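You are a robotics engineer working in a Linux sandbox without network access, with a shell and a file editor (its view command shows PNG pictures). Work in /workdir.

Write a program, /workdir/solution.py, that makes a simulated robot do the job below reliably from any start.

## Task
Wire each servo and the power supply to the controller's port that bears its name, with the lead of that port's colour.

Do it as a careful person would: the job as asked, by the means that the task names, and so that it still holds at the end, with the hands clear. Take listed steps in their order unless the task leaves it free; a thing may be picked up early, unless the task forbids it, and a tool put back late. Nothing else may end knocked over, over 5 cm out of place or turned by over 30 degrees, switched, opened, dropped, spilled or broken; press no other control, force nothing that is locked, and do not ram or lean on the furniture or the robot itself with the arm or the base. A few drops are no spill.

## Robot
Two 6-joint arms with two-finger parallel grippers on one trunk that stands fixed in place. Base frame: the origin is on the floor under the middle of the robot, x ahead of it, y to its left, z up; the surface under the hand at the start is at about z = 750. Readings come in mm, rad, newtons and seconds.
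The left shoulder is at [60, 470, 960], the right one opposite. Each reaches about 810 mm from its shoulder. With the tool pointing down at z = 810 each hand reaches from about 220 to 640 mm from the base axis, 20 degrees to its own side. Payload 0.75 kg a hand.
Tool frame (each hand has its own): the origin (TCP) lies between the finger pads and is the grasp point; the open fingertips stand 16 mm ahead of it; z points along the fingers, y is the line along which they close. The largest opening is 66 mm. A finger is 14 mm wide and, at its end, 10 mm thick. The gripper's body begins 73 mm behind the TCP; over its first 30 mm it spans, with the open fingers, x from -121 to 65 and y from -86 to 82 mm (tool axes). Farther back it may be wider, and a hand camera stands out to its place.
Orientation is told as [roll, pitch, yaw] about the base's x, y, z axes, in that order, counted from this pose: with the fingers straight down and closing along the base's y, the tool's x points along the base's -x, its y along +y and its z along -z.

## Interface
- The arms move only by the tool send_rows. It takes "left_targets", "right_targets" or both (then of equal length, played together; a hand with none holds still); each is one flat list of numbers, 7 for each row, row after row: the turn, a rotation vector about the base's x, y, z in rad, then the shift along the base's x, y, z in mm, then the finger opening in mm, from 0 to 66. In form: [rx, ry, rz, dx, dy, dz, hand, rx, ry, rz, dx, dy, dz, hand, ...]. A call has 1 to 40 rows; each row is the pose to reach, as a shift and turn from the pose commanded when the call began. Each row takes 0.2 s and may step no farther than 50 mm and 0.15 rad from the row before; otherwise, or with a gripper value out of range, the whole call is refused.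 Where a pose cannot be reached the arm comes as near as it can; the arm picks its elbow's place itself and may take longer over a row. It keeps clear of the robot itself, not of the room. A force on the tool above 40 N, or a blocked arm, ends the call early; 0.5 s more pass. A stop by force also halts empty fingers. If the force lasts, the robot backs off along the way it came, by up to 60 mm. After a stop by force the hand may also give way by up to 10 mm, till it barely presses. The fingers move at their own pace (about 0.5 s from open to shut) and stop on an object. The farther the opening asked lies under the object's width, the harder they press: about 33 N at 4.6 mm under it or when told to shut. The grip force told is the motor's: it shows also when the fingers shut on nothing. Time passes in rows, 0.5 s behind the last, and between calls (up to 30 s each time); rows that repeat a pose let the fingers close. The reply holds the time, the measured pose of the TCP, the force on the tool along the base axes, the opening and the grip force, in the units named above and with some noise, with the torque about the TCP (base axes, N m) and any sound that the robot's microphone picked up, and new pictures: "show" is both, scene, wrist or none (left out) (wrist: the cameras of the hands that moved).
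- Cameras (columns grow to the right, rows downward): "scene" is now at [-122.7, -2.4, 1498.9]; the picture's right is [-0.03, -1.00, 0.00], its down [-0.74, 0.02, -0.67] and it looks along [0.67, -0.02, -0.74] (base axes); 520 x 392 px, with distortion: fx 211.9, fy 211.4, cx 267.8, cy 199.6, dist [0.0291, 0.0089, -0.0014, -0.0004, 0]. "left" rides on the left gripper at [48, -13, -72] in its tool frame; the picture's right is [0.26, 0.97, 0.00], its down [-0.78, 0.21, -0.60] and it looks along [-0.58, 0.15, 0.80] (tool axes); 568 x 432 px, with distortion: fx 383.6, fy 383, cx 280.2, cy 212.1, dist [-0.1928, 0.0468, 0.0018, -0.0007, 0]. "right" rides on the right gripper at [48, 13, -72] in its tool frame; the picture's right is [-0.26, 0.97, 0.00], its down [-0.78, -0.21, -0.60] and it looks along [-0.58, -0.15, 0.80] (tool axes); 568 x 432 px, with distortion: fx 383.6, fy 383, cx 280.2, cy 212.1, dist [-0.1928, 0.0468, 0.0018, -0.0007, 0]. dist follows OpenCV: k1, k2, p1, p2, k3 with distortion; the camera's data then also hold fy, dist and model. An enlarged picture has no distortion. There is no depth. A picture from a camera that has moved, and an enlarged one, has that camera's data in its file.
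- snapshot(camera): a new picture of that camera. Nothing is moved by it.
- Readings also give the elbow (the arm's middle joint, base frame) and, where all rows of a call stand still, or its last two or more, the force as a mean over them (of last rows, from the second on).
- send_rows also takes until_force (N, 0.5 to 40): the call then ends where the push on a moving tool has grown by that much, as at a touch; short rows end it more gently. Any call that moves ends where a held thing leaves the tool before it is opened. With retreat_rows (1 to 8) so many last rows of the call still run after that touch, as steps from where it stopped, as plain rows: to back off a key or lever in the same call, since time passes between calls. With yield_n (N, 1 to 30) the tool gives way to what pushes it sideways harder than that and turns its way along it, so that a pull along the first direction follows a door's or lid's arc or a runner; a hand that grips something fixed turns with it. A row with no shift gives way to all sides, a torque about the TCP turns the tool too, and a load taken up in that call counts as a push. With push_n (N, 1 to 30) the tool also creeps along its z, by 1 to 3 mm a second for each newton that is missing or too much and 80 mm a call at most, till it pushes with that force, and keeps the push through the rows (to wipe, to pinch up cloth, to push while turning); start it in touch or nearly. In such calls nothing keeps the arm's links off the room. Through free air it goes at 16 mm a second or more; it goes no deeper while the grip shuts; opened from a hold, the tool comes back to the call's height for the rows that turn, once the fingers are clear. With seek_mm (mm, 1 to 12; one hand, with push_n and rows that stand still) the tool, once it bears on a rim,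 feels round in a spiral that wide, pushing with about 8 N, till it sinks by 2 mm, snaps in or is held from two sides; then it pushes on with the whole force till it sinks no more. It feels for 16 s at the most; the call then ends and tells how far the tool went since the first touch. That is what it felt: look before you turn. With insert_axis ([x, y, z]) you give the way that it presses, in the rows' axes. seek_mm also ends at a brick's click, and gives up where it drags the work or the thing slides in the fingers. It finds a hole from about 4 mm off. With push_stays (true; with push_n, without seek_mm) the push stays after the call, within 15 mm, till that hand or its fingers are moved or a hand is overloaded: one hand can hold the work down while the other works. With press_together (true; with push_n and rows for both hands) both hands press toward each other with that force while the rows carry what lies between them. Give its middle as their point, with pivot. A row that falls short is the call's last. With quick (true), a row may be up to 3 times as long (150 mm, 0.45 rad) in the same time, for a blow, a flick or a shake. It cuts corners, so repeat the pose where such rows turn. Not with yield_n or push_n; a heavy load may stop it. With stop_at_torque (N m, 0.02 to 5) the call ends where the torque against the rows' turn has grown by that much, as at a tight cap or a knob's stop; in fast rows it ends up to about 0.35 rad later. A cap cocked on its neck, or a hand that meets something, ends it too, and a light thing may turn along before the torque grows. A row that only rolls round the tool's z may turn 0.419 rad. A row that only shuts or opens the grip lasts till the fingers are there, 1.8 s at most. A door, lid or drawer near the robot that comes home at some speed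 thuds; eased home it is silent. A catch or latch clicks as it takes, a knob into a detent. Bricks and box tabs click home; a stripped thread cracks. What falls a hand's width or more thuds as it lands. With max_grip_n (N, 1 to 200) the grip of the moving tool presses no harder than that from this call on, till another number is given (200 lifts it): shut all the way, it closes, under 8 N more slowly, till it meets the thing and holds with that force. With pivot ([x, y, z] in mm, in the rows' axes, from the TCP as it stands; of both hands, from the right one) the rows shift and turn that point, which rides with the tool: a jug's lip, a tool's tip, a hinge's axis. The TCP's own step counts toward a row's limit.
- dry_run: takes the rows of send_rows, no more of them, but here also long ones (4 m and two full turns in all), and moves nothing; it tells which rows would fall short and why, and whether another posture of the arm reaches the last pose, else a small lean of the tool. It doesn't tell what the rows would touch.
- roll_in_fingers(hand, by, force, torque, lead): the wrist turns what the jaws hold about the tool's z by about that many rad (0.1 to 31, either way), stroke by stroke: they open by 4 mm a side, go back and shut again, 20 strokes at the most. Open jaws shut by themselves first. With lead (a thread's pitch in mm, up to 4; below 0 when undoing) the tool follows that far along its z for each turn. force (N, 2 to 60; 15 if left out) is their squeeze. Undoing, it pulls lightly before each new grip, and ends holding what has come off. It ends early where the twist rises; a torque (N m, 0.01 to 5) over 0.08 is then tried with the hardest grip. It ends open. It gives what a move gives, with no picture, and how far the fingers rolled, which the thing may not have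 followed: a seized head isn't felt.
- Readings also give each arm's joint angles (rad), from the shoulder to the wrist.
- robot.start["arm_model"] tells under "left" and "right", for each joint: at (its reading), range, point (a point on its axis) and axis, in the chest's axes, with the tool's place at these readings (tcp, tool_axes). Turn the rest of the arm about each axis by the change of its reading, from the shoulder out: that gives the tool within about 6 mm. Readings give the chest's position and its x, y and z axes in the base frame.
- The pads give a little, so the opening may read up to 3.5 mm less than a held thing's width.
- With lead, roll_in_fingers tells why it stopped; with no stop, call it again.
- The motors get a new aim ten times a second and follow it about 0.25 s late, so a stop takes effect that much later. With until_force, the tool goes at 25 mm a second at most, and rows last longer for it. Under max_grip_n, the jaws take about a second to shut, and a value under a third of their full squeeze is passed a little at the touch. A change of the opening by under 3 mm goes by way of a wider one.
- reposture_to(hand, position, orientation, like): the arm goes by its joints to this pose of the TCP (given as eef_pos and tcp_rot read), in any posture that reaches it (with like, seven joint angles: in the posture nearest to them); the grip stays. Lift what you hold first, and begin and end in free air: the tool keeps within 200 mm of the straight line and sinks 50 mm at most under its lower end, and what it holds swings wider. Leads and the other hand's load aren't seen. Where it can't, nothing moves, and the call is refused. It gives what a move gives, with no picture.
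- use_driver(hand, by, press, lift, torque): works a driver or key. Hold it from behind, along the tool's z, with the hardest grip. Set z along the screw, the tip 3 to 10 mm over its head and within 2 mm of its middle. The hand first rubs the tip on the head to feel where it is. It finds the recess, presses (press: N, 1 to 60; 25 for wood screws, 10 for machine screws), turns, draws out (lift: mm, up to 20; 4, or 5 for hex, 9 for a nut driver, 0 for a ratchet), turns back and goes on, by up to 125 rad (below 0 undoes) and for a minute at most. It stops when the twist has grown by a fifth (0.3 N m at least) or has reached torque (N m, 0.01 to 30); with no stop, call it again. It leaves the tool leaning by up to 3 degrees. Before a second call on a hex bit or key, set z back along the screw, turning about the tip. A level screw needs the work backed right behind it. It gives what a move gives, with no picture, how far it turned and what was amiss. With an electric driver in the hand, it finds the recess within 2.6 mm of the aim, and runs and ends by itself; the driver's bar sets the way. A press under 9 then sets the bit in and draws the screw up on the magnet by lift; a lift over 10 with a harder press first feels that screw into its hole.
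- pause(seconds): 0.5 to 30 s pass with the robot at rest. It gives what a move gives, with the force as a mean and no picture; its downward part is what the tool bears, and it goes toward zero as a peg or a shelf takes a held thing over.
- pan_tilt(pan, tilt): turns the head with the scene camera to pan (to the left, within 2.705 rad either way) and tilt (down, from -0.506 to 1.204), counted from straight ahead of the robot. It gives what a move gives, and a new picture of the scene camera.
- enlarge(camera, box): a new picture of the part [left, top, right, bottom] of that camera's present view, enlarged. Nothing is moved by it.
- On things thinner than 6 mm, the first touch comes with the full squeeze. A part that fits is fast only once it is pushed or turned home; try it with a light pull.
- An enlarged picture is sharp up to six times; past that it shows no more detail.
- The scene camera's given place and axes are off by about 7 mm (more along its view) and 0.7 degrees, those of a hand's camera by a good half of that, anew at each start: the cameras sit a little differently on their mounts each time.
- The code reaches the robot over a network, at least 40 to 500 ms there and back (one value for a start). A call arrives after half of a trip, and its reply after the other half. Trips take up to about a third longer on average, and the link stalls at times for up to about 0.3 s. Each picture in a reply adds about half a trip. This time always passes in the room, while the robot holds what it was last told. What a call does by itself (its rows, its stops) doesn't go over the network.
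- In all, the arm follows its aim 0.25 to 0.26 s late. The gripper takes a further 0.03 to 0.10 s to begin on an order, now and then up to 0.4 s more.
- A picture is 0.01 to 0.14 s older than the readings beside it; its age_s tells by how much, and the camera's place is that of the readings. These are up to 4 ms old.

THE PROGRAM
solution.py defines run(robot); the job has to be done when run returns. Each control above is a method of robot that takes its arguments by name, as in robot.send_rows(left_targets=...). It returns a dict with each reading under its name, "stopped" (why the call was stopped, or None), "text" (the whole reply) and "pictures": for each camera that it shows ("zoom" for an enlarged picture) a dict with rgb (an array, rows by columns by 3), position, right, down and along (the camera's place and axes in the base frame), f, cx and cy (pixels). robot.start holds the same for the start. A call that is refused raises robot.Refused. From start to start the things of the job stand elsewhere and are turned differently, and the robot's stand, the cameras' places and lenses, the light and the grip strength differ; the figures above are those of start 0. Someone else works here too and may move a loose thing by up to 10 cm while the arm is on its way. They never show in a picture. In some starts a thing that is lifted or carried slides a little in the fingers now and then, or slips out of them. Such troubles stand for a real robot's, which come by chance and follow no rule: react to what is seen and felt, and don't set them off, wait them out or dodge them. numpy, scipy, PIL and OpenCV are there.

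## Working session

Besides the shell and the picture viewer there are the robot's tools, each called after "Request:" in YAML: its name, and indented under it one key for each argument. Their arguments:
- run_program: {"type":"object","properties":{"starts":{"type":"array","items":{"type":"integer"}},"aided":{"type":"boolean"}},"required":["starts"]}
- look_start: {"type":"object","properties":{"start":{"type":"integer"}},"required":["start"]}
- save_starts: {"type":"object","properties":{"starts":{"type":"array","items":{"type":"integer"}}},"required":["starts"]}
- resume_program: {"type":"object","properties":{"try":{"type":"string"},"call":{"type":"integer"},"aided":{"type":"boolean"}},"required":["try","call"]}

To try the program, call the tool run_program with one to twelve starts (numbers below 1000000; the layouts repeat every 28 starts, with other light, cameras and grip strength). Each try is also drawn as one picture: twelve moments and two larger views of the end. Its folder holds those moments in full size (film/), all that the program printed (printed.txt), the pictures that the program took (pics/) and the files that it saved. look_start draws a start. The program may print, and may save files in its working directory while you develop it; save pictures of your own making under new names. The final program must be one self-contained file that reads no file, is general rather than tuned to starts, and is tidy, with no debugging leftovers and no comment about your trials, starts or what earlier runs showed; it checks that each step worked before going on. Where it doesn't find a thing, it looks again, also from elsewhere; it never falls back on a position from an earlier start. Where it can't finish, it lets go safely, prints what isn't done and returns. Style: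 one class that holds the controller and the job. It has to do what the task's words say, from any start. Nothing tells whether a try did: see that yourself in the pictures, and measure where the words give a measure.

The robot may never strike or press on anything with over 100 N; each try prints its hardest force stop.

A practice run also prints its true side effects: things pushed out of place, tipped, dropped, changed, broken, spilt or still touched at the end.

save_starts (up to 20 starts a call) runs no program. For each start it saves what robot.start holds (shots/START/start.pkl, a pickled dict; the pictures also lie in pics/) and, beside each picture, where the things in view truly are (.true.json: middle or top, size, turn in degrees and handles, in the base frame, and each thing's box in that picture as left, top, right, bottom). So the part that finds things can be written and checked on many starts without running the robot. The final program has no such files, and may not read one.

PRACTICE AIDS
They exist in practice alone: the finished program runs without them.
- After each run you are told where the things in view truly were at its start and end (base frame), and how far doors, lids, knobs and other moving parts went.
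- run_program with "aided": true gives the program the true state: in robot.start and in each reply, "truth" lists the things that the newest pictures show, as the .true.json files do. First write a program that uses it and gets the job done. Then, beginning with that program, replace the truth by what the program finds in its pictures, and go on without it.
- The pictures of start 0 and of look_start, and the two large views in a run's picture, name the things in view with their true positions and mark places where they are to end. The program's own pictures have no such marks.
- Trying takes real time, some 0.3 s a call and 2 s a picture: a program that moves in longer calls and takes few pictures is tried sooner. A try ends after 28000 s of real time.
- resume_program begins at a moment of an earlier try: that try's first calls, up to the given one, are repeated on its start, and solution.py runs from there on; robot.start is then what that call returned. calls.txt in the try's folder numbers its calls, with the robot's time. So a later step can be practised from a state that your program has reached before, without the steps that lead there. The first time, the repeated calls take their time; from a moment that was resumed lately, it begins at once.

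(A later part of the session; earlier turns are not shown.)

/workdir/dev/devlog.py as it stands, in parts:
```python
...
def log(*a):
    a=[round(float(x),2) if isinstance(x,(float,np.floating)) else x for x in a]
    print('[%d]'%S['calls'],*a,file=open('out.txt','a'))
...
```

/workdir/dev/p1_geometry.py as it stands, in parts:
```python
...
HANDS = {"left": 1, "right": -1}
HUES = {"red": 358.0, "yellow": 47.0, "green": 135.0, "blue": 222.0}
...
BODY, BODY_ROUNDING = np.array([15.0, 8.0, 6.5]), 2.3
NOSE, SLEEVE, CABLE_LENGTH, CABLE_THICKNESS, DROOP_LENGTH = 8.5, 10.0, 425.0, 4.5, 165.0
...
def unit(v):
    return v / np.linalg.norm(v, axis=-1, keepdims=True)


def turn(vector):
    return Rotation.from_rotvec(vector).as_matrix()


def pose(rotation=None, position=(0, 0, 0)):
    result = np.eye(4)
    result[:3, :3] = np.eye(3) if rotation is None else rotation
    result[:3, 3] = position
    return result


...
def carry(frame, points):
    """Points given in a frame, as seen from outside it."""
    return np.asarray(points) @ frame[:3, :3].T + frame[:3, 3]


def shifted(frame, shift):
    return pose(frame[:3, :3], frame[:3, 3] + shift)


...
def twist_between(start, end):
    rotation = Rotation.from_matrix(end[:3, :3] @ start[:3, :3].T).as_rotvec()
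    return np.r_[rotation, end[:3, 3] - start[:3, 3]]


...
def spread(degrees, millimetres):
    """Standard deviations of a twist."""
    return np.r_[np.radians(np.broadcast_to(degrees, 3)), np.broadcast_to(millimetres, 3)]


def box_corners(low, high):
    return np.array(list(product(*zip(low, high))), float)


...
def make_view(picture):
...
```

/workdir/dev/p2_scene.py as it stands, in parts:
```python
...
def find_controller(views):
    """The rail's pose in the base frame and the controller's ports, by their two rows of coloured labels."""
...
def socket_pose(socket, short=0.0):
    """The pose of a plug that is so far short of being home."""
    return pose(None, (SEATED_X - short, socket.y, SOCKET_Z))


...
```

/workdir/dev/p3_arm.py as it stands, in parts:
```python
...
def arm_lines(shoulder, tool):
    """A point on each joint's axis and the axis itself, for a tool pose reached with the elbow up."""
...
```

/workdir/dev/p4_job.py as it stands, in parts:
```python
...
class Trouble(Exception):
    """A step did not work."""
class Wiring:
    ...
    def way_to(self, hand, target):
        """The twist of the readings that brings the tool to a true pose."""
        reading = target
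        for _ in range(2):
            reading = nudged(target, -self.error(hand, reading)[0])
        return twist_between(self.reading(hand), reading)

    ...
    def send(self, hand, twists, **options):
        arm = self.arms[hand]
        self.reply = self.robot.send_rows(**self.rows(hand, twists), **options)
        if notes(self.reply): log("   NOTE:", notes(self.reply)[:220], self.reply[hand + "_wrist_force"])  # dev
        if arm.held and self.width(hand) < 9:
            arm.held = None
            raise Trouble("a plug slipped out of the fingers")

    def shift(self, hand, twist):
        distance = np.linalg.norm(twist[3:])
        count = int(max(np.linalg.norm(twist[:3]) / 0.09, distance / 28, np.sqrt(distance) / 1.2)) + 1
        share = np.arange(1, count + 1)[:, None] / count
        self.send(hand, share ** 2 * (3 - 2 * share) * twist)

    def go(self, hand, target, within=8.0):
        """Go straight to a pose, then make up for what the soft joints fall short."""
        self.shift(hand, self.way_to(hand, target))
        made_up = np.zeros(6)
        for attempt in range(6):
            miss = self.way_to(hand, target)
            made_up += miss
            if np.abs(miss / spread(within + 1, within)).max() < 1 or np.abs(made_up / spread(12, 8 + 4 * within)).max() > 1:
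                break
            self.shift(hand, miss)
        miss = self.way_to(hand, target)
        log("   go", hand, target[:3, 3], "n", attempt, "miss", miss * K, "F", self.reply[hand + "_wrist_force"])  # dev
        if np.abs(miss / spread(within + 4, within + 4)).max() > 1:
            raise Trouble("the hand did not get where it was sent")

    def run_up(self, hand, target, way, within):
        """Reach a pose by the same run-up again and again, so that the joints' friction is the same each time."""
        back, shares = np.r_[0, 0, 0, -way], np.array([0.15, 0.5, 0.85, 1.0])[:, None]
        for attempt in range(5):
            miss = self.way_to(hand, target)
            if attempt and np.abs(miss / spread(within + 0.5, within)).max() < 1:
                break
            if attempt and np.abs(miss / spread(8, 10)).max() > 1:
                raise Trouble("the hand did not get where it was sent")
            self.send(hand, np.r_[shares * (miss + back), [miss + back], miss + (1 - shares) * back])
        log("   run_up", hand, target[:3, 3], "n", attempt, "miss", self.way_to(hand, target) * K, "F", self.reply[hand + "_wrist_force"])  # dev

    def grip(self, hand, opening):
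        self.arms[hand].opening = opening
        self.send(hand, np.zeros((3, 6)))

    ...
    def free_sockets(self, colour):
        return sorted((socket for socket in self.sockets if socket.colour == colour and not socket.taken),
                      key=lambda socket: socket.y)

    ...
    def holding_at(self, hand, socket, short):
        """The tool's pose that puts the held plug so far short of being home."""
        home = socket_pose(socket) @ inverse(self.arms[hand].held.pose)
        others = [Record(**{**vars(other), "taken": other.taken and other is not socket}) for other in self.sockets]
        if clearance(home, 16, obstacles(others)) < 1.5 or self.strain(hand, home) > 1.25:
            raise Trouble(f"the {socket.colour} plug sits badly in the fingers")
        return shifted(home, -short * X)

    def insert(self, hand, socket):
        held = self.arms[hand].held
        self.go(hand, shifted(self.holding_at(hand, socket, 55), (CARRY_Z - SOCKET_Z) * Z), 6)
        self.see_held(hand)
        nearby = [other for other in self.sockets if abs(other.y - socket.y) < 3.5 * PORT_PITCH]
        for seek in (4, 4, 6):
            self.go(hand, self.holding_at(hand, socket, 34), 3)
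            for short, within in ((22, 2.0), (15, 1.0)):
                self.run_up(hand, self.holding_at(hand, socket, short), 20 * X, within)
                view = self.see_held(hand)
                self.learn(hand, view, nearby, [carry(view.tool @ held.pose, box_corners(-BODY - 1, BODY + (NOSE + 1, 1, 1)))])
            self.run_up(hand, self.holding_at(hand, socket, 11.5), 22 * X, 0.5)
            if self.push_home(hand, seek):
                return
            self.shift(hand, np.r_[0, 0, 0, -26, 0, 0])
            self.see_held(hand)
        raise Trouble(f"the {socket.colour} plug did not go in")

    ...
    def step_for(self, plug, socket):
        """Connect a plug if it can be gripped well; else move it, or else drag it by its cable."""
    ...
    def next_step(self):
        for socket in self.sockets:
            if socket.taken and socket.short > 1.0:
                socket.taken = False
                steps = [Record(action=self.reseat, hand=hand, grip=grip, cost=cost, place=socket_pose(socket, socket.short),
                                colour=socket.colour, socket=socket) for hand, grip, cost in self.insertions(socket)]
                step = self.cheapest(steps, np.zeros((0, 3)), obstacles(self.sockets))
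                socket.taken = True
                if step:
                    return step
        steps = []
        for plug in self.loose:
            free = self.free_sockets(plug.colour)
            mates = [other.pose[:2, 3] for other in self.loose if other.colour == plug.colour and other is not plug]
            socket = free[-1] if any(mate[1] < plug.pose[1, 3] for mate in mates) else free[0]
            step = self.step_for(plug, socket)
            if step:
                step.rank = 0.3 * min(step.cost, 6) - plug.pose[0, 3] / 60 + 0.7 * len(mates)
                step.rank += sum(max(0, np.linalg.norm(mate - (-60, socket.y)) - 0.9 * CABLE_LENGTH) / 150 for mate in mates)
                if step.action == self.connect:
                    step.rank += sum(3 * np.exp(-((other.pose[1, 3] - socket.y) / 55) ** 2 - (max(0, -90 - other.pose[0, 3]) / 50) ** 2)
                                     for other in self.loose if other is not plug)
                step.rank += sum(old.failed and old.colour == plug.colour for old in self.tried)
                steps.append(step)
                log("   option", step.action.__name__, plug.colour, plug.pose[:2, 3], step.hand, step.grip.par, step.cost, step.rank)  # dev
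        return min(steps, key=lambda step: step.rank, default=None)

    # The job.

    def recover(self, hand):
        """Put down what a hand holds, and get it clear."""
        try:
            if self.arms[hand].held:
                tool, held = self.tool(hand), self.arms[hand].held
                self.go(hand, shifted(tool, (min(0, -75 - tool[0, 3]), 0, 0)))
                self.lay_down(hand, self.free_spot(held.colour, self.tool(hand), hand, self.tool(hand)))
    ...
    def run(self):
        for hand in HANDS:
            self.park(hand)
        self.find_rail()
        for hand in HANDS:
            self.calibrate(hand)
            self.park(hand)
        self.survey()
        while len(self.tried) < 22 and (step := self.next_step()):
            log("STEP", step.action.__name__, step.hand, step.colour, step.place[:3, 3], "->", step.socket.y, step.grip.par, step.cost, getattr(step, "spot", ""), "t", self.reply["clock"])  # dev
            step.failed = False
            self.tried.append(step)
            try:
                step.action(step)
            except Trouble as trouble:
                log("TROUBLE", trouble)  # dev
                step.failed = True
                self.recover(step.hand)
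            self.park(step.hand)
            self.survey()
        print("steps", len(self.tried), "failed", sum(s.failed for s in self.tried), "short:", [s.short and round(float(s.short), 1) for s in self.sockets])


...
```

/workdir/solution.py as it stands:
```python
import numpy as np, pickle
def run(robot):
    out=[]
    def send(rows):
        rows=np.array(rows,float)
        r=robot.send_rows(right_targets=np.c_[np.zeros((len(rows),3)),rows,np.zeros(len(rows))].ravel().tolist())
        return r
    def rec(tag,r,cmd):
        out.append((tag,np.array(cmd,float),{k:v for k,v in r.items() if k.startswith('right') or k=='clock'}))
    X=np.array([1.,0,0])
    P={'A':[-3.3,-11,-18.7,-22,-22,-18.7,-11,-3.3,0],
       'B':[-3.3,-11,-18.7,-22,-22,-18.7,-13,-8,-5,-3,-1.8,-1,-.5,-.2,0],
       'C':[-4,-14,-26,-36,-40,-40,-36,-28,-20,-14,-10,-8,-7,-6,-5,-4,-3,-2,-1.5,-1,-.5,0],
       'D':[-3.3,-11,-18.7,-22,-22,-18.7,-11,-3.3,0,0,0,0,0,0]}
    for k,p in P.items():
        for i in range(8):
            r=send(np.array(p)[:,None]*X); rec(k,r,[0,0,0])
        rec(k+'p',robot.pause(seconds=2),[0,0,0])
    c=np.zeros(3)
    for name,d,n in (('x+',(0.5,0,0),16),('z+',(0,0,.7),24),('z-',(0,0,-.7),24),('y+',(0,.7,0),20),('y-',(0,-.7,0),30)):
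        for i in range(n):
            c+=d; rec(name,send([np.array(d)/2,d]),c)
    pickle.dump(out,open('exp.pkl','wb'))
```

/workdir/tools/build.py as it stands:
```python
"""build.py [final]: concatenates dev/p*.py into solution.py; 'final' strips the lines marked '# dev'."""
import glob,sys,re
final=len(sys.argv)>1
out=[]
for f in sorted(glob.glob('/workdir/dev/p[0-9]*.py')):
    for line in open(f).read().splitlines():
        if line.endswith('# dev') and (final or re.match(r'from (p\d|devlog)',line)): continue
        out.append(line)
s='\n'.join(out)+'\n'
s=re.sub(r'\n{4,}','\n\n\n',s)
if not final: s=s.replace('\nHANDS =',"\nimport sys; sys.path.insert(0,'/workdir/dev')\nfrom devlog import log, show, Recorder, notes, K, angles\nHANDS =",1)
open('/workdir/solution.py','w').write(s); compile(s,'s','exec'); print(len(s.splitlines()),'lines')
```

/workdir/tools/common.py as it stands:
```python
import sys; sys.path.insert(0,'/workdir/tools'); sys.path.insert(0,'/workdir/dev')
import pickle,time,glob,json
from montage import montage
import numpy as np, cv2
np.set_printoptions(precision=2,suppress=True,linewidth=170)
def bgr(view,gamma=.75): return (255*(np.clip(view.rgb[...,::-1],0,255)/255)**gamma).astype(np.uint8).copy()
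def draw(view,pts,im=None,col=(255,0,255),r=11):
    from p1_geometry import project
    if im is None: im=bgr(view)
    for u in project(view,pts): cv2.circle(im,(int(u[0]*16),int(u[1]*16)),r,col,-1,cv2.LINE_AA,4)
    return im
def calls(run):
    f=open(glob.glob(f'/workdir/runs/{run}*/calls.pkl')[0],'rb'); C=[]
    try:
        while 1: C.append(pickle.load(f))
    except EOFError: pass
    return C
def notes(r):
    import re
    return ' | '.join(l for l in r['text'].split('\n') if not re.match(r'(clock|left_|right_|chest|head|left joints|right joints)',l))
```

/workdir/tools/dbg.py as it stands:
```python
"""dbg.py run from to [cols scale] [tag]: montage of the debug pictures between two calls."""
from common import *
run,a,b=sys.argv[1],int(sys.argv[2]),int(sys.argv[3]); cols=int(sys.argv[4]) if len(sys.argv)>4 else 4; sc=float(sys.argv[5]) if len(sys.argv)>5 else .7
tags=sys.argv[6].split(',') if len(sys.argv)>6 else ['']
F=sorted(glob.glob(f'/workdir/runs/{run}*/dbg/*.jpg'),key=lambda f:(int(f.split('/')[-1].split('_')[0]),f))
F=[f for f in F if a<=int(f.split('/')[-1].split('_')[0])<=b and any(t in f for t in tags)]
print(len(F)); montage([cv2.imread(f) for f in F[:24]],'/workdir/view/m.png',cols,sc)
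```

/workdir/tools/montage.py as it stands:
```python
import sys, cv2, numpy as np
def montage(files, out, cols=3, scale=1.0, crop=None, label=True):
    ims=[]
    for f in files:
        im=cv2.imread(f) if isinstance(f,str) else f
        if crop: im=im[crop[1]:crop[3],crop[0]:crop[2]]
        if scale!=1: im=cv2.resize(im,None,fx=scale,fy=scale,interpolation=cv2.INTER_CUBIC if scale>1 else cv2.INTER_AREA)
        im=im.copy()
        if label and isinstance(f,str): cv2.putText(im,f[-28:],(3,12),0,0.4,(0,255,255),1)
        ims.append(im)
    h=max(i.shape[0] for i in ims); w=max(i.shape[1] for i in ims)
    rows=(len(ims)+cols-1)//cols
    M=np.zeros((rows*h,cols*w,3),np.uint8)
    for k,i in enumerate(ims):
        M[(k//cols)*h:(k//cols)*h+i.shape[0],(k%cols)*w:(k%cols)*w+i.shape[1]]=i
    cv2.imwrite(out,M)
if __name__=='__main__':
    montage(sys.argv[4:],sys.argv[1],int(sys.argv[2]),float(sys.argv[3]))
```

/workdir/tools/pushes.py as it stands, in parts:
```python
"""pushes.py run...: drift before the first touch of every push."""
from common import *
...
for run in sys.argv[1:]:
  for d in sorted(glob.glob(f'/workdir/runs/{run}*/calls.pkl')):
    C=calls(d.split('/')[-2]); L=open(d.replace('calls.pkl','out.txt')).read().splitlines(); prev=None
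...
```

View /workdir/view/m.png

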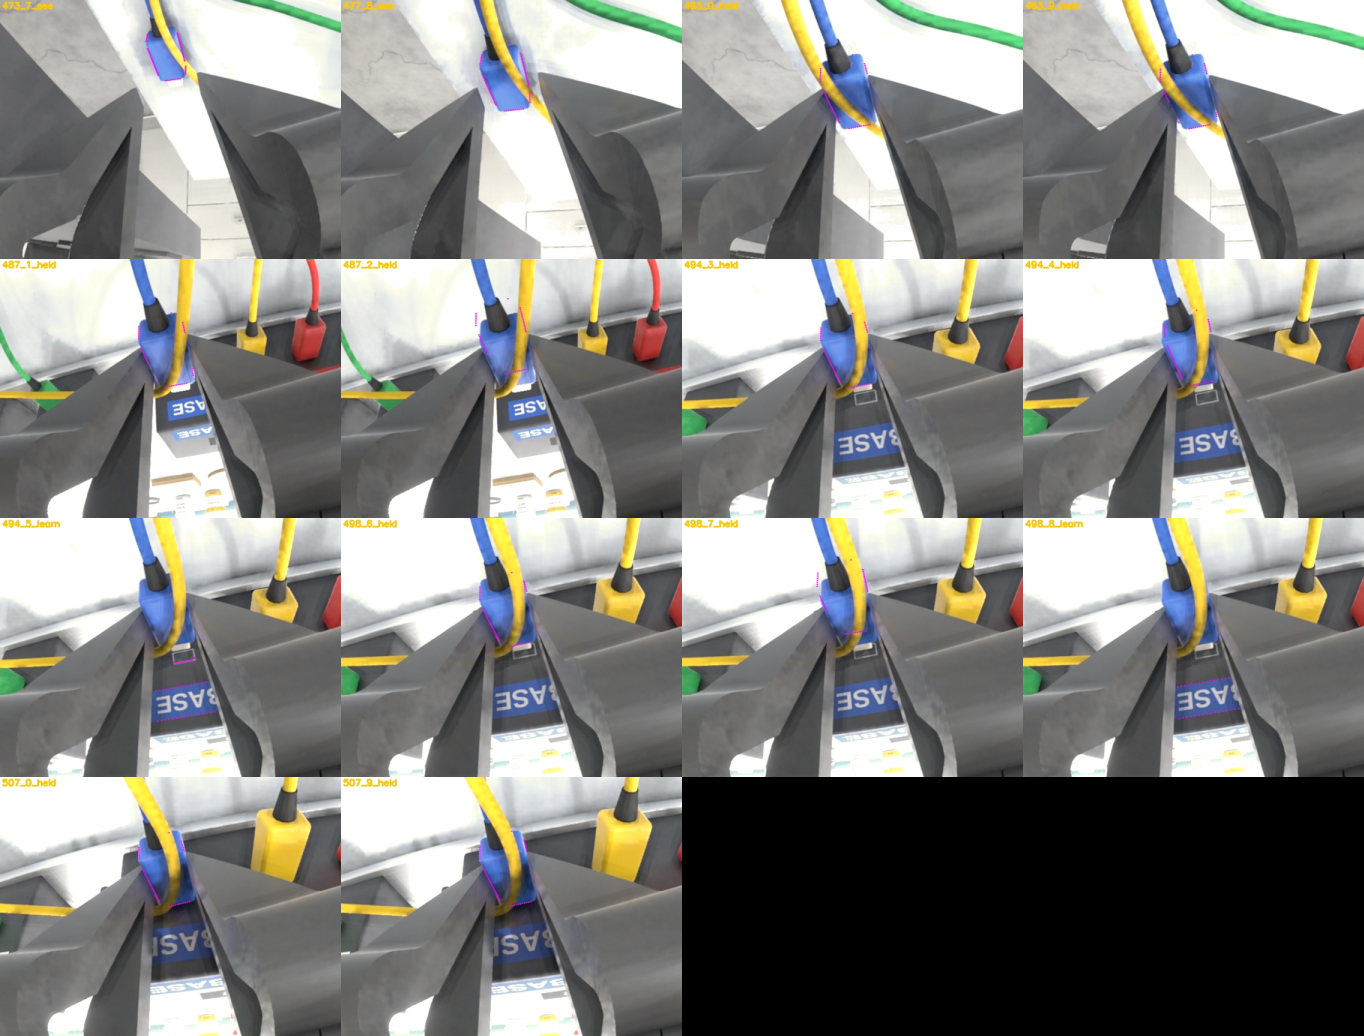

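```bash
cd /workdir && cat > tools/t14.py <<'EOF'
from common import *
from p3_arm import *
np.set_printoptions(precision=3,suppress=True,linewidth=220)
def rd(r,h): return pose(Rotation.from_euler("xyz", r[h + "_tcp_rot"]).as_matrix() @ TOOL_DOWN, r[h+'_eef_pos'])
def jac(sh,T):
    p,a=arm_lines(sh,T); return np.r_[a.T,np.cross(a,T[:3,3]-p).T]
for run in sys.argv[1:]:
  C=calls(run); st=C[0][2]
  for h in HANDS:
    sh=np.add(st["arm_model"][h]["point"][1], st["chest position"]); prev=None; D=[]; B=[]
    for i,(k,kw,r) in enumerate(C):
        if 'left_eef_pos' not in r: continue
        if k=='send_rows' and h+'_targets' in kw and 'seek_mm' not in kw and not r['stopped']:
            cmd=np.array(kw[h+'_targets'][-7:-1]); T0,T1=rd(prev,h),rd(r,h); J0,J1=jac(sh,T0),jac(sh,T1)
            tau=lambda r,J:J.T@np.r_[np.array(r[h+'_ft_torque'])*1000,r[h+'_wrist_force']]/1000
            got=twist_between(T0,T1); dq=np.linalg.solve(J1,got)
            if np.linalg.norm(cmd[3:])<45 and np.linalg.norm(cmd[:3])<.1:
                D.append(np.r_[np.linalg.solve(J1,cmd-got),tau(r,J1)-tau(prev,J0)])
            B.append(np.r_[dq,tau(r,J1)])
        prev=r
    D=np.array(D);B=np.array(B)
    comp=[np.polyfit(D[:,6+j],D[:,j],1)[0] for j in range(6)]
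    res=[np.std(D[:,j]-comp[j]*D[:,6+j]) for j in range(6)]
    print(run,h,len(D),'compliance',np.array(comp),'sd before',D[:,:6].std(0),'after',np.array(res))
    for s in (1,-1): print('   tau moving',s,np.array([B[s*B[:,j]>.04,6+j].mean() for j in range(6)]),'sd',np.array([B[s*B[:,j]>.04,6+j].std() for j in range(6)]))
EOF
cd tools; python3 t14.py 012 010
```

```text
012 left 147 compliance [-0.001 -0.004 -0.002 -0.005 -0.001 -0.002] sd before [0.003 0.008 0.006 0.005 0.005 0.006] after [0.003 0.007 0.006 0.005 0.005 0.006]
   tau moving 1 [-0.165 -0.183 -1.002 -0.074 -0.282  0.007] sd [0.298 0.605 0.567 0.156 0.773 0.03 ]
   tau moving -1 [ 0.252  1.09   1.05  -0.042  0.399 -0.018] sd [0.317 0.565 0.723 0.089 0.664 0.035]
012 right 171 compliance [-0.005 -0.004 -0.002 -0.007 -0.002  0.009] sd before [0.006 0.009 0.007 0.005 0.006 0.007] after [0.005 0.008 0.006 0.005 0.005 0.007]
   tau moving 1 [-0.256 -0.15  -1.216 -0.006 -0.276  0.024] sd [0.543 0.734 0.908 0.146 0.979 0.033]
   tau moving -1 [ 0.     1.083  1.49   0.085  0.424 -0.018] sd [0.36  0.667 0.948 0.164 0.816 0.026]
010 left 140 compliance [-0.004 -0.004 -0.002 -0.009 -0.001 -0.006] sd before [0.004 0.007 0.005 0.004 0.004 0.004] after [0.004 0.006 0.004 0.003 0.004 0.004]
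   tau moving 1 [-0.149 -0.187 -1.539 -0.067 -0.437  0.017] sd [0.175 0.583 0.711 0.104 0.913 0.023]
   tau moving -1 [ 0.252  0.933  1.108  0.02   0.194 -0.018] sd [0.361 0.626 0.807 0.141 0.782 0.031]
010 right 158 compliance [-0.005 -0.005 -0.003 -0.007 -0.002 -0.004] sd before [0.004 0.008 0.006 0.005 0.009 0.006] after [0.004 0.008 0.005 0.005 0.009 0.006]
   tau moving 1 [-0.205 -0.325 -1.406 -0.05  -0.127  0.018] sd [0.36  0.706 0.777 0.133 0.867 0.031]
   tau moving -1 [ 0.101  1.003  1.358  0.049  0.034 -0.014] sd [0.253 0.65  0.683 0.156 0.625 0.036]
```

```bash
cd /workdir && python3 - <<'EOF'
s=open('dev/p4_job.py').read()
old=s[s.index("    def shift(self, hand, twist):"):s.index("    def go(self, hand")]
new='''    def shift(self, hand, twist):
        distance = np.linalg.norm(twist[3:])
        count = int(max(np.linalg.norm(twist[:3]) / 0.082, distance / 27, 2 * distance ** (1 / 3))) + 1
        self.send(hand, easing(count) * twist)

'''
s=s.replace(old,new)
old=s[s.index("    def run_up(self, hand"):s.index("    def grip(self, hand")]
new='''    def run_up(self, hand, target, way, within):
        """Reach a pose by the same run-up again and again, so that the joints' friction is the same each time."""
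        back = np.r_[0, 0, 0, -way]
        for gain in (1, 1, 0.7, 0.5, 0.5, 0.5, 0.5, 0.5):
            miss = gain * self.way_to(hand, target)
            self.send(hand, np.r_[easing(4) * (miss + back), miss + (1 - easing(10)) * back])
            miss = self.way_to(hand, target)
            miss[3:] -= 0.5 * (miss[3:] @ unit(way)) * unit(way)
            if np.abs(miss / spread(within + 0.5, within)).max() < 1 or np.abs(miss / spread(12, 20)).max() > 1:
                break
        log("   run_up", hand, target[:3, 3], "gain", gain, "miss", self.way_to(hand, target) * K, "F", self.reply[hand + "_wrist_force"])  # dev
        if np.abs(miss / spread(within + 3, within + 3)).max() > 1:
            raise Trouble("the hand did not get where it was sent")

'''
s=s.replace(old,new)
s=s.replace("self.run_up(hand, self.holding_at(hand, socket, 11.5), 22 * X, 0.5)","self.run_up(hand, shifted(self.holding_at(hand, socket, 11), (0, 0.4 * HANDS[hand], 0.2)), 22 * X, 0.7)")
s=s.replace("for short, within in ((22, 2.0), (15, 1.0)):","for short, within in ((22, 2.5), (15, 1.5)):")

old=s[s.index("        steps = []\n        for plug in self.loose:"):s.index("    # The job.")]
new='''        for plug in self.loose:
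            free = self.free_sockets(plug.colour)
            mates = [other for other in self.loose if other.colour == plug.colour and other is not plug]
            plug.socket = free[-1] if mates and mates[0].pose[1, 3] < plug.pose[1, 3] else free[0]
            if len(free) > 1 and not mates:
                plug.socket = min(free, key=lambda socket: abs(socket.y - plug.pose[1, 3]))
        best = None
        for later, plug in sorted(zip(outlook(self.loose, self.sockets, self.leads), self.loose), key=lambda pair: pair[0]):
            later += sum(old.failed and old.colour == plug.colour for old in self.tried)
            if (not best or later < best.rank) and (step := self.step_for(plug, plug.socket)):
                step.rank = later + 0.25 * min(step.cost, 12)
                log("   option", step.action.__name__, plug.colour, plug.pose[:2, 3], step.hand, step.grip.par, step.cost, later)  # dev
                best = step if not best or step.rank < best.rank else best
        return best

'''
s=s.replace(old,new)
s=s.replace("len(self.tried) < 22","len(self.tried) < 32")
open('dev/p4_job.py','w').write(s)

s=open('dev/p1_geometry.py').read()
s=s.replace('''def box_corners(''','''def easing(count):
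    """A column of shares of a move that comes to rest very gently, as the joints then stop in the same place."""
    time = np.arange(1, count + 1)[:, None] / count
    return 1 - (1 - time) ** 3 * (1 + 3 * time)


def box_corners(''',1)
open('dev/p1_geometry.py','w').write(s)

s=open('dev/p3_arm.py').read()
s+='''

# The order of the plugs. A wired lead arches over the table and buries the plugs that lie under it.

def cable_path(first, second):
    """Points on a cable between two plugs, as seen from above, and how much of its length is slack."""
    ends = [carry(plug, (-BODY[0] - SLEEVE, 0, 0))[:2] for plug in (first, second)]
    time = np.linspace(0, 1, 40)[:, None]
    for reach in range(20, 340, 10):
        controls = ends[0], ends[0] - reach * first[:2, 0], ends[1] - reach * second[:2, 0], ends[1]
        path = sum(weight * time ** k * (1 - time) ** (3 - k) * controls[k] for k, weight in enumerate((1, 3, 3, 1)))
        if np.linalg.norm(np.diff(path, axis=0), axis=1).sum() > CABLE_LENGTH:
            break
    return np.vstack([path, first[:2, 3], second[:2, 3]]), CABLE_LENGTH - np.linalg.norm(ends[0] - ends[1])


def towed(plug, socket):
    """Where a plug comes to lie when the other end of its lead is put into a socket."""
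    way = plug[:3, 3] - (-125, socket.y, BODY[2])
    excess = np.linalg.norm(way) - (CABLE_LENGTH - 65)
    return plug if excess < 0 else pose(turn(np.arctan2(way[1], way[0]) * Z), plug[:3, 3] - excess * unit(way))


def outlook(plugs, sockets, leads):
    """For each loose plug the least trouble to be expected with the whole job if it is connected first."""
    pairs = {colour: [k for k, plug in enumerate(plugs) if plug.colour == colour] for colour in HUES}

    @cache
    def lead(colour, wired):
        """The poses of a lead's plugs, its path and its slack once some of them are wired."""
        poses = {k: socket_pose(plugs[k].socket) if k in wired else plugs[k].pose for k in pairs[colour]}
        if len(wired) == 1 < len(poses):
            mate, = set(poses) - wired
            poses[mate] = towed(poses[mate], plugs[min(wired)].socket)
        ends = [*poses.values()] + [socket_pose(socket) for socket in sockets if socket.colour == colour and socket.taken]
        return poses, *(cable_path(*ends) if wired and len(ends) == 2 else (leads[colour][:, :2], 0))

    def cost(k, wired):
        plug, total = plugs[k], 0.0
        own = wired & set(pairs[plug.colour])
        place = lead(plug.colour, own)[0][k][:2, 3]
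        taken = [socket for socket in sockets if socket.taken] + [plugs[i].socket for i in wired]
        for colour in set(HUES) - {plug.colour}:
            gap = np.linalg.norm(lead(colour, wired & set(pairs[colour]))[1] - place, axis=1).min(initial=1000)
            raised = any(socket.colour == colour for socket in taken)
            total += 3 * np.exp(-(gap / 42) ** 2) if raised else np.exp(-(gap / 14) ** 2)
        total += 0.4 * sum((socket.y - place[1]) * (socket.y - plug.socket.y) < 0 for socket in taken)
        poses, _, slack = lead(plug.colour, own | {k})
        for mate in set(poses) - own - {k}:
            total += max(0, slack - 90) / 150 * (1 + 2 * np.clip(poses[mate][0, 3] / 50 + 1.8, 0, 1))
        return total + 0.15 * len(wired) * np.clip(place[0] / 50 + 1.8, 0, 2)

    @cache
    def rest(wired):
        return min((cost(k, wired) + rest(wired | {k}) for k in range(len(plugs)) if k not in wired), default=0.0)

    return [cost(k, frozenset()) + rest(frozenset({k})) for k in range(len(plugs))]
'''
open('dev/p3_arm.py','w').write(s)
EOF
cat > tools/order28.py <<'EOF'
"""Offline: draws the predicted order on some layouts, from true plug poses."""
from common import *
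import devlog; devlog.log=lambda *a:None
from p4_job import *
def mk(y,c,port,pale=False): return Record(y=y,colour=c,port=port,round=c=='red',pale=pale,taken=False,short=None)
for n in [int(a) for a in sys.argv[1:]] or range(28):
    st=pickle.load(open(f'/workdir/shots/{n}/start.pkl','rb'))
    T=json.load(open(f'/workdir/shots/{n}/pics/000_scene.true.json'))['things']
    r,_=find_controller([make_view(st['pictures']['scene'])]); fx=min((423.6,473.6,523.6),key=lambda x:abs(x-r[0,3])); fy=min((-90,-40,10,60,110),key=lambda y:abs(y-r[1,3]))
    S=[mk(63,'green',1),mk(21,'red',1),mk(-21,'yellow',1),mk(-63,'blue',1),mk(275.6,'red',0,True),mk(165.6,'blue',0),mk(-175.2,'green',0),mk(-279.6,'yellow',0)]
    L=[Record(colour=t['name'].split()[0],pose=pose(turn(np.radians(t['yaw']+90)*Z),np.array(t['centre'])-(fx,fy,749.5))) for t in T if t['name'].endswith(' plug')]
    leads={}
    for c in HUES:
        P=sorted([p for p in L if p.colour==c],key=lambda p:p.pose[1,3]); SS=sorted([s for s in S if s.colour==c],key=lambda s:s.y)
        for p,s in zip(P,SS): p.socket=s
        leads[c]=cable_path(P[0].pose,P[1].pose)[0]
    out=[];t0=time.time()
    while L:
        o=outlook(L,S,leads); p=L.pop(int(np.argmin(o))); p.socket.taken=True
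        if not out: out.append('%.1f (%.1fs)'%(min(o),time.time()-t0))
        m=[q for q in L if q.colour==p.colour]
        if m: m[0].pose=towed(m[0].pose,p.socket)
        leads[p.colour]=cable_path(*([q.pose for q in m]+[socket_pose(s) for s in S if s.taken and s.colour==p.colour]))[0]
        out.append(p.colour[0]+('P' if p.socket.port else 'D')+'(%d,%d)'%tuple(p.pose[:2,3]))
    print(n,*out)
EOF
cd tools; python3 order28.py
```

```text
0 9.4 (0.1s) yP(-134,268) gP(-99,167) bD(-89,280) rD(-53,194) rP(-67,-79) bP(-179,-179) gD(-109,-296) yD(-135,-171)
1 8.4 (0.1s) yD(-116,-160) yP(-124,80) gP(-97,191) rP(-48,-143) bD(-172,181) rD(-49,326) bP(-53,-187) gD(-93,-270)
2 6.8 (0.1s) yP(-111,281) gP(-86,215) bD(-165,204) rD(-47,348) rP(-51,-76) bP(-172,-191) gD(-122,-252) yD(-105,-185)
3 6.6 (0.1s) bP(-67,-324) yD(-26,-266) yP(-55,73) gD(-59,-211) gP(-84,182) bD(-163,135) rP(-42,-122) rD(-57,347)
4 6.8 (0.1s) gD(-50,-274) yP(-125,354) gP(-88,182) bD(-140,142) rD(-63,310) rP(-56,-77) bP(-149,-193) yD(-112,-115)
5 8.5 (0.1s) yP(-147,305) gP(-77,148) bD(-172,134) rD(-32,293) rP(-50,-76) bP(-162,-192) gD(-44,-287) yD(-113,-163)
6 8.0 (0.1s) yD(-132,-139) yP(-135,80) gP(-64,172) bD(-176,175) rD(-85,274) gD(-90,-295) rP(-76,-81) bP(-136,-194)
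7 7.6 (0.1s) yP(-174,285) gP(-89,210) bD(-192,182) rD(-35,332) rP(-50,-76) bP(-163,-192) gD(-122,-258) yD(-93,-177)
8 8.7 (0.1s) yP(-152,341) gP(-73,184) bD(-21,229) rD(-46,270) rP(-74,-80) bP(-168,-191) gD(-68,-284) yD(-138,-127)
9 7.9 (0.1s) gD(-31,-266) yP(-115,378) gP(-101,184) yD(-115,-91) bD(-164,149) rD(-31,293) rP(-71,-80) bP(-121,-194)
10 5.5 (0.1s) gD(-105,-265) gP(-88,175) yP(-123,174) bD(-182,234) rD(-43,253) rP(-73,-80) bP(-177,-190) yD(-60,-291)
11 7.1 (0.1s) gD(-71,-250) yP(-161,294) rD(-60,317) rP(-64,-79) gP(-89,183) bP(-120,-289) bD(-128,180) yD(-140,-175)
12 7.1 (0.1s) bP(-166,-270) yD(-50,-201) yP(-109,80) gP(-76,155) rP(-36,-135) bD(-167,199) rD(-46,334) gD(-87,-295)
13 6.7 (0.1s) yP(-156,280) gP(-87,132) bD(-159,164) rD(-45,324) rP(-74,-80) bP(-165,-192) gD(-81,-294) yD(-130,-188)
14 7.4 (0.1s) bP(-150,-182) yD(-66,-258) bD(-102,284) yP(-93,79) rP(-92,-171) gD(-55,-336) rD(-61,292) gP(-79,132)
15 8.1 (0.1s) rP(-103,-181) yP(-132,349) rD(-80,285) gP(-100,165) bD(-146,163) bP(-162,-192) gD(-51,-289) yD(-132,-120)
16 7.5 (0.1s) yP(-163,345) gP(-68,144) bD(-184,204) rD(-33,328) rP(-45,-75) bP(-140,-194) gD(-66,-292) yD(-125,-123)
17 7.4 (0.1s) gD(-83,-274) yD(-110,-88) yP(-72,76) gP(-125,184) bD(-172,127) rD(-37,225) rP(-71,-80) bP(-128,-194)
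18 7.0 (0.1s) yP(-99,370) gP(-96,191) bD(-149,195) rD(-57,333) rP(-45,-75) bP(-149,-193) gD(-79,-278) yD(-148,-96)
19 7.7 (0.1s) yD(-102,-172) yP(-143,79) gP(-86,206) rP(-44,-157) bD(-189,163) bP(-73,-190) rD(-80,311) gD(-120,-258)
20 6.9 (0.1s) yD(-133,-162) yP(-128,80) rD(-50,293) rP(-67,-79) bP(-155,-337) gD(-113,-328) gP(-68,138) bD(-158,132)
21 7.8 (0.1s) rD(-28,239) rP(-66,-79) bP(-185,-196) yD(19,-125) yP(-80,77) gD(-125,-310) gP(-75,157) bD(-143,264)
22 7.0 (0.1s) rD(-40,279) rP(-87,-82) bP(-156,-194) gD(-32,-252) yP(-116,379) gP(-81,182) bD(-154,275) yD(-124,-90)
23 5.8 (0.1s) gD(-44,-287) yP(-148,277) gP(-121,174) bD(-94,256) rD(-56,315) rP(-55,-77) bP(-126,-194) yD(-183,-190)
24 8.8 (0.1s) gD(-119,-261) yP(-140,335) gP(-106,184) bD(-177,212) rD(-46,211) rP(-69,-80) bP(-158,-192) yD(-145,-134)
25 6.4 (0.1s) yD(-150,-96) yP(-106,79) gP(-45,171) rP(-51,-189) bP(-176,-274) bD(-174,195) rD(-86,279) gD(-117,-290)
26 7.8 (0.1s) bD(-151,217) rD(-63,323) rP(-69,-80) bP(-157,-192) yP(-183,323) yD(-121,-139) gP(-103,224) gD(-100,-245)
27 6.9 (0.1s) yD(-133,-136) yP(-134,80) gD(-52,-324) gP(-93,144) bD(-178,156) rD(-85,261) rP(-63,-79) bP(-138,-194)
```

```bash
cd /workdir && python3 tools/build.py && cat > tools/sum.py <<'EOF'
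"""sum.py run...: one line per step."""
import sys,glob,re
for run in sys.argv[1:]:
  for d in sorted(glob.glob(f'/workdir/runs/{run}*/')):
    try: L=open(d+'out.txt').read().splitlines()
    except OSError: continue
    print('==',d.split('/')[-2],open(d+'printed.txt').read().strip()[-300:])
    cur=''
    for l in L:
        n=l[:l.find(']')+1]
        if 'STEP' in l:
            if cur: print(cur)
            m=re.match(r'(\[\d+\]) STEP (\w+) (\w+) (\w+) \[(.*?)\] -> (\S+) (\(.*?\)) (\S+) *(\[.*\])?',l)
            p=[round(float(x)) for x in m[5].split()]
            cur=f"{m[1]} {m[2][:4]} {m[3][0].upper()} {m[4][0]}{p[0]},{p[1]}>{float(m[6]):.0f} {m[7].replace(' ','').replace(',False','').replace('True','hi')} {float(m[8]):.1f}{m[9] or ''}"
        elif 'TROUBLE' in l: cur+=f" {n}!!{l.split('TROUBLE')[1]}"
        elif 'closed' in l and not 14<float(l.split()[2])<15.8: cur+=' w='+l.split()[2]
        elif 'pinched' in l: cur+=' w='+l.split()[2]
        elif 'NOTE' in l:
            if 'first touch' in l: cur+=' snap' if 'snap' in l else f' {n}NOSNAP'
            t=re.sub(r'the \w+ tool went since the first touch: \[.*?\]|heard: snap|stopped in row 2 \(\w+ hand\): it sank and bears again, or is held from two sides;|\[[^\]]*\]$|\|','',l.split('NOTE:')[1]).strip()
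            if t: cur+=f' {n}<{t[:70]}>'
        elif ' learn ' in l and l.endswith('False'): cur+=f' {n}nolearn'
        elif 'fingers' in l and float(l.split()[-1])<.75: cur+=f' {n}fingers{l.split()[-1]}'
    print(cur)
EOF
```

```text
1280 lines
```

Request:
run_program:
  starts: [1,2,3,4]

```text
start 1: the program ran to its end; ended at 1461 s after 686 calls; force stops 1, the hardest at 40 N; side effects: none; picture: runs/014_start1/film.png
truly, at the start (base frame, mm): green lead middle [431.0, 21.0, 754.0]; green plug middle [426.0, 251.0, 756.0], turned 14.0 degrees; green plug middle [430.0, -210.0, 756.0], turned -174.0 degrees; red lead middle [474.0, 151.0, 753.0]; red plug middle [474.0, 386.0, 756.0], turned 0.0 degrees; red plug middle [475.0, -83.0, 756.0], turned -180.0 degrees; yellow lead middle [404.0, 134.0, 753.0]; yellow plug middle [399.0, 368.0, 756.0], turned 1.0 degrees; yellow plug middle [407.0, -100.0, 756.0], turned -179.0 degrees; blue lead middle [433.0, 24.0, 753.0]; blue plug middle [351.0, 241.0, 756.0], turned 21.0 degrees; blue plug middle [485.0, -203.0, 756.0], turned -166.0 degrees
truly, at the end (base frame, mm): green lead middle [401.0, -7.0, 769.0]; green plug middle [508.0, 123.0, 796.0], turned -90.0 degrees; green plug middle [508.0, -115.0, 796.0], turned -90.0 degrees; red lead middle [422.0, 182.0, 768.0]; red plug middle [509.0, 335.0, 796.0], turned -89.0 degrees; red plug middle [509.0, 81.0, 796.0], turned -90.0 degrees; yellow lead middle [430.0, -56.0, 775.0]; yellow plug middle [508.0, 39.0, 796.0], turned -91.0 degrees; yellow plug middle [508.0, -220.0, 796.0], turned 90.0 degrees; blue lead middle [422.0, 73.0, 773.0]; blue plug middle [508.0, 224.0, 796.0], turned -89.0 degrees; blue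 plug middle [508.0, -3.0, 796.0], turned -90.0 degrees
truly, parts that move: top drawer cabinet drawer slides from 0 (shut) to 455 (open) mm: 0 at the start, 0 to 0 on the way, 0 at the end
steps 15 failed 1 short: [-0.1, -0.0, -0.3, 0.1, 0.2, -0.1, 0.2, -0.1]

start 2: the program ran to its end; ended at 1392 s after 582 calls; force stops 1, the hardest at 40 N; side effects: none; picture: runs/014_start2/film.png
truly, at the start (base frame, mm): green lead middle [323.0, 41.0, 753.0]; green plug middle [337.0, 275.0, 756.0], turned -4.0 degrees; green plug middle [301.0, -192.0, 756.0], turned 178.0 degrees; red lead middle [378.0, 174.0, 753.0]; red plug middle [376.0, 408.0, 756.0], turned 1.0 degrees; red plug middle [381.0, -61.0, 756.0], turned -179.0 degrees; yellow lead middle [299.0, 107.0, 753.0]; yellow plug middle [312.0, 341.0, 756.0], turned -4.0 degrees; yellow plug middle [318.0, -125.0, 757.0], turned -170.0 degrees; blue lead middle [249.0, 30.0, 753.0]; blue plug middle [258.0, 264.0, 756.0], turned -2.0 degrees; blue plug middle [241.0, -205.0, 756.0], turned 178.0 degrees; flat brush middle [620.0, 165.0, 754.0], turned -2.0 degrees; liner brush middle [615.0, 100.0, 753.0], turned 3.0 degrees; fat round brush middle [620.0, 35.0, 754.0], turned -1.0 degrees
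truly, at the end (base frame, mm): green lead middle [300.0, 0.0, 772.0]; green plug middle [408.0, 123.0, 796.0], turned -90.0 degrees; green plug middle [408.0, -115.0, 796.0], turned -90.0 degrees; red lead middle [324.0, 177.0, 773.0]; red plug middle [408.0, 335.0, 796.0], turned -90.0 degrees; red plug middle [409.0, 81.0, 796.0], turned -89.0 degrees; yellow lead middle [310.0, -72.0, 771.0]; yellow plug middle [408.0, 40.0, 796.0], turned -92.0 degrees; yellow plug middle [408.0, -220.0, 796.0], turned -90.0 degrees; blue lead middle [298.0, 107.0, 773.0]; blue plug middle [408.0, 225.0, 797.0], turned -90.0 degrees; blue plug middle [408.0, -3.0, 796.0], turned -90.0 degrees
steps 17 failed 8 short: [-0.4, 0.0, -0.2, -0.1, -0.4, 0.1, -0.4, -0.2]

start 3: the program ran to its end; ended at 1077 s after 562 calls; force stops 0; side effects: none; picture: runs/014_start3/film.png
truly, at the start (base frame, mm): green lead middle [456.0, -17.0, 753.0]; green plug middle [447.0, 217.0, 756.0], turned 2.0 degrees; green plug middle [464.0, -251.0, 756.0], turned -178.0 degrees; red lead middle [475.0, 72.0, 753.0]; red plug middle [466.0, 307.0, 756.0], turned 2.0 degrees; red plug middle [481.0, -162.0, 756.0], turned -180.0 degrees; yellow lead middle [498.0, -71.0, 753.0]; yellow plug middle [494.0, 163.0, 756.0], turned 0.0 degrees; yellow plug middle [497.0, -306.0, 756.0], turned 178.0 degrees; blue lead middle [408.0, -134.0, 753.0]; blue plug middle [360.0, 95.0, 756.0], turned 12.0 degrees; blue plug middle [456.0, -364.0, 756.0], turned -168.0 degrees
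truly, at the end (base frame, mm): green lead middle [401.0, -97.0, 768.0]; green plug middle [508.0, 22.0, 796.0], turned -90.0 degrees; green plug middle [508.0, -215.0, 796.0], turned -90.0 degrees; red lead middle [418.0, 83.0, 770.0]; red plug middle [509.0, 235.0, 796.0], turned -89.0 degrees; red plug middle [509.0, -19.0, 796.0], turned -90.0 degrees; yellow lead middle [420.0, -168.0, 770.0]; yellow plug middle [508.0, -61.0, 796.0], turned -90.0 degrees; yellow plug middle [508.0, -320.0, 796.0], turned -90.0 degrees; blue lead middle [415.0, 9.0, 781.0]; blue plug middle [492.0, -15.0, 768.0], turned -161.0 degrees; blue plug middle [508.0, -103.0, 796.0], turned -91.0 degrees
truly, parts that move: top drawer cabinet drawer slides from 0 (shut) to 455 (open) mm: 0 at the start, 0 to 0 on the way, 0 at the end
steps 13 failed 3 short: [-0.0, -0.4, -0.2, -0.2, -0.2, None, 0.1, -0.1]

start 4: the program ran to its end; ended at 929 s after 429 calls; force stops 0; side effects: none; picture: runs/014_start4/film.png
truly, at the start (base frame, mm): green lead middle [354.0, -80.0, 753.0]; green plug middle [336.0, 154.0, 756.0], turned 5.0 degrees; green plug middle [373.0, -314.0, 756.0], turned -175.0 degrees; red lead middle [372.0, 36.0, 753.0]; red plug middle [360.0, 270.0, 756.0], turned 3.0 degrees; red plug middle [383.0, -199.0, 756.0], turned -177.0 degrees; yellow lead middle [304.0, 80.0, 753.0]; yellow plug middle [298.0, 314.0, 756.0], turned 2.0 degrees; yellow plug middle [311.0, -155.0, 756.0], turned -178.0 degrees; blue lead middle [274.0, -132.0, 753.0]; blue plug middle [283.0, 102.0, 756.0], turned -2.0 degrees; blue plug middle [265.0, -367.0, 756.0], turned 178.0 degrees; small canvas panel middle [633.0, -288.0, 755.0], turned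 -92.0 degrees; small canvas panel middle [635.0, -285.0, 752.0], turned -88.0 degrees; fat round brush middle [620.0, -65.0, 754.0], turned -1.0 degrees
truly, at the end (base frame, mm): green lead middle [303.0, -86.0, 770.0]; green plug middle [408.0, 23.0, 796.0], turned -90.0 degrees; green plug middle [408.0, -215.0, 796.0], turned -90.0 degrees; red lead middle [359.0, 72.0, 768.0]; red plug middle [409.0, 235.0, 796.0], turned -91.0 degrees; red plug middle [409.0, -19.0, 796.0], turned -90.0 degrees; yellow lead middle [309.0, -50.0, 761.0]; yellow plug middle [408.0, -61.0, 796.0], turned -90.0 degrees; yellow plug middle [318.0, -191.0, 758.0], turned 69.0 degrees; blue lead middle [305.0, 34.0, 772.0]; blue plug middle [408.0, 125.0, 796.0], turned -90.0 degrees; blue plug middle [408.0, -103.0, 796.0], turned -91.0 degrees
steps 8 failed 1 short: [-0.3, -0.3, -0.3, 0.1, None, -0.3, 0.5, 0.3]
```

```bash
cd /workdir; python3 tools/sum.py 014 015 016 017
```

```text
== 014_start1 steps 15 failed 1 short: [-0.1, -0.0, -0.3, 0.1, 0.2, -0.1, 0.2, -0.1]
[47] conn L y-125,310>-21 (33,0,0,2) 0.4 snap
[94] conn R y-100,-178>-280 (18,0,0,2) 0.0 snap
[144] conn L b-167,117>165 (18,0,0,2) 0.1 snap
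[194] conn L r-49,327>275 (13,-8,0,-3) 1.3 snap
[242] conn L r-56,-110>21 (28,0,15,2) 1.0 snap
[296] conn R g-70,-344>-175 (18,8,0,2) 0.8 snap
[345] conn L g-144,125>63 (23,-8,0,6) 2.1 snap
[391] drag R b-117,-152>-63 (0,0,0,'pinch') 6.4[-160.5  -71.7] w=3.1 [403]<heard: pop>
[413] rese L g-16,63>63 (18,0,0,2) 0.1 [436]NOSNAP [442]<stopped in row 4 (left hand): the force on the tool passed its limit a>
[447] rese L g-16,63>63 (23,0,0,2) 1.1 [469]NOSNAP
[480] conn R y-52,-232>-280 (18,0,15,2) 0.3 [489]!! the yellow plug lies otherwise than it seemed
[498] conn R y-52,-232>-280 (18,0,0,2) 1.4 [544]NOSNAP
[555] conn R b-141,-220>-63 (33,0,0,6) 1.5 snap
[605] conn R y-40,-277>-280 (23,0,0,2) 0.2 snap
[654] rese L b-16,-63>-63 (33,0,0,2) 1.9 [676]NOSNAP
== 014_start2 steps 17 failed 8 short: [-0.4, 0.0, -0.2, -0.1, -0.4, 0.1, -0.4, -0.2]
[45] conn L y-111,282>-21 (18,0,0,2) 0.0 snap
[88] conn L g-87,215>63 (18,0,-15,2) 0.3 snap
[134] conn L r-42,-121>21 (18,8,15,2) 1.5 snap
[186] conn R g-119,-256>-176 (18,0,0,2) 0.0 snap
[232] conn R b-183,-265>-63 (18,-8,0,2) 0.8 snap
[277] conn R y-82,-246>-280 (18,0,0,2) 0.6 snap
[322] conn L b-168,204>165 (18,8,0,2) 1.2 snap
[366] conn L r-51,350>275 (13,-8,0,-3) 2.3 [375]!! the red plug is not where it was
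[385] conn L r-51,352>275 (13,-8,0,-7) 3.6 [394]!! the red plug is not where it was
[404] move L r-51,350>275 (0,0,0,6) 4.1[-100.5  310.4] [409]!! the red plug is not where it was
[419] conn L r-51,350>275 (18,-8,0,2) 4.6 [428]!! the red plug is not where it was
[438] conn L r-51,352>275 (18,-8,0,2,hi) 5.7 [447]!! the red plug is not where it was
[457] move L r-51,352>275 (0,0,0,2) 6.0[-100.5  311.9] [462]!! the red plug is not where it was
[472] conn L r-51,350>275 (18,-8,-15,2) 6.8 [481]!! the red plug is not where it was
[491] drag L r-46,307>275 (0,0,0,'pinch') 6.9[-70.5 187. ] [499]<stopped in row 3 (left hand): the force on the tool passed its limit a> w=2.5
[514] conn L r-90,267>275 (18,-8,-45,2) 4.5 w=31.2 [532]!! the fingers did not shut squarely on the red plug [534]<stopped in row 4 (left hand): the held thing left the tool;>
[540] conn L r-103,292>275 (18,0,-30,2) 3.0 snap
== 014_start3 steps 13 failed 3 short: [-0.0, -0.4, -0.2, -0.2, -0.2, None, 0.1, -0.1]
[48] conn R b-67,-325>-63 (18,8,0,2) 0.8 snap
[99] conn R g-59,-212>-175 (18,8,15,2) 1.1 snap
[149] conn L b-158,190>165 (18,0,0,2) 0.0 snap
[199] conn R y-26,-267>-280 (28,8,45,2,hi) 5.7 [201]<right hand out of reach, approached as far as the arm can: row 4 (row > [202]<right hand out of reach, approached as far as the arm can: row 2 (row > [202]!! the hand did not get where it was sent [204]<right hand out of reach, approached as far as the arm can: row 4 (row >
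[213] conn R r-42,-123>21 (23,8,15,2,hi) 3.6 snap
[266] conn L r-62,358>275 (13,-8,0,-3) 1.3 [275]!! the red plug is not where it was
[285] conn L r-62,358>275 (18,-8,-15,2) 2.3 [294]!! the red plug is not where it was
[304] move R y-26,-267>-280 (34,8,45,2,hi) 7.8[-100.5 -266.8]
[333] conn R y-98,-273>-280 (18,0,0,2) 0.2 snap
[382] conn R y-53,104>-21 (28,0,-15,2) 1.9 snap
[438] conn L r-47,349>275 (13,-8,0,-3) 1.3 snap
[488] move L g-80,210>63 (0,0,15,2) 3.8[-85.5 130.2] [505]<heard: pop>
[514] conn L g-93,141>63 (23,0,-15,2) 1.5 snap
== 014_start4 steps 8 failed 1 short: [-0.3, -0.3, -0.3, 0.1, None, -0.3, 0.5, 0.3]
[48] conn R g-50,-274>-175 (18,8,0,2) 1.0 snap
[91] conn L y-125,355>-21 (33,0,0,2) 1.9 snap
[136] conn L g-88,194>63 (18,0,0,2) 0.2 snap
[189] conn L b-142,140>165 (18,0,0,2) 0.2 snap
[238] conn L r-63,311>275 (18,-8,-15,2) 1.5 [273]!! the red plug sits badly in the fingers
[285] conn L r-103,246>275 (18,0,0,2) 0.3 snap
[334] conn R b-166,-215>-63 (18,-8,0,2) 0.8 snap
[378] conn R r-34,-119>21 (18,8,0,-3,hi) 2.8 snap
```

```bash
cd /workdir/tools && python3 dbg.py 014_start1 200 700 3 0.62 survey && cp ../view/m.png ../view/a.png && python3 dbg.py 014_start3 0 700 3 0.62 survey && cp ../view/m.png ../view/b.png && python3 dbg.py 014_start4 0 700 3 0.62 survey
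```

```text
12
14
9
```

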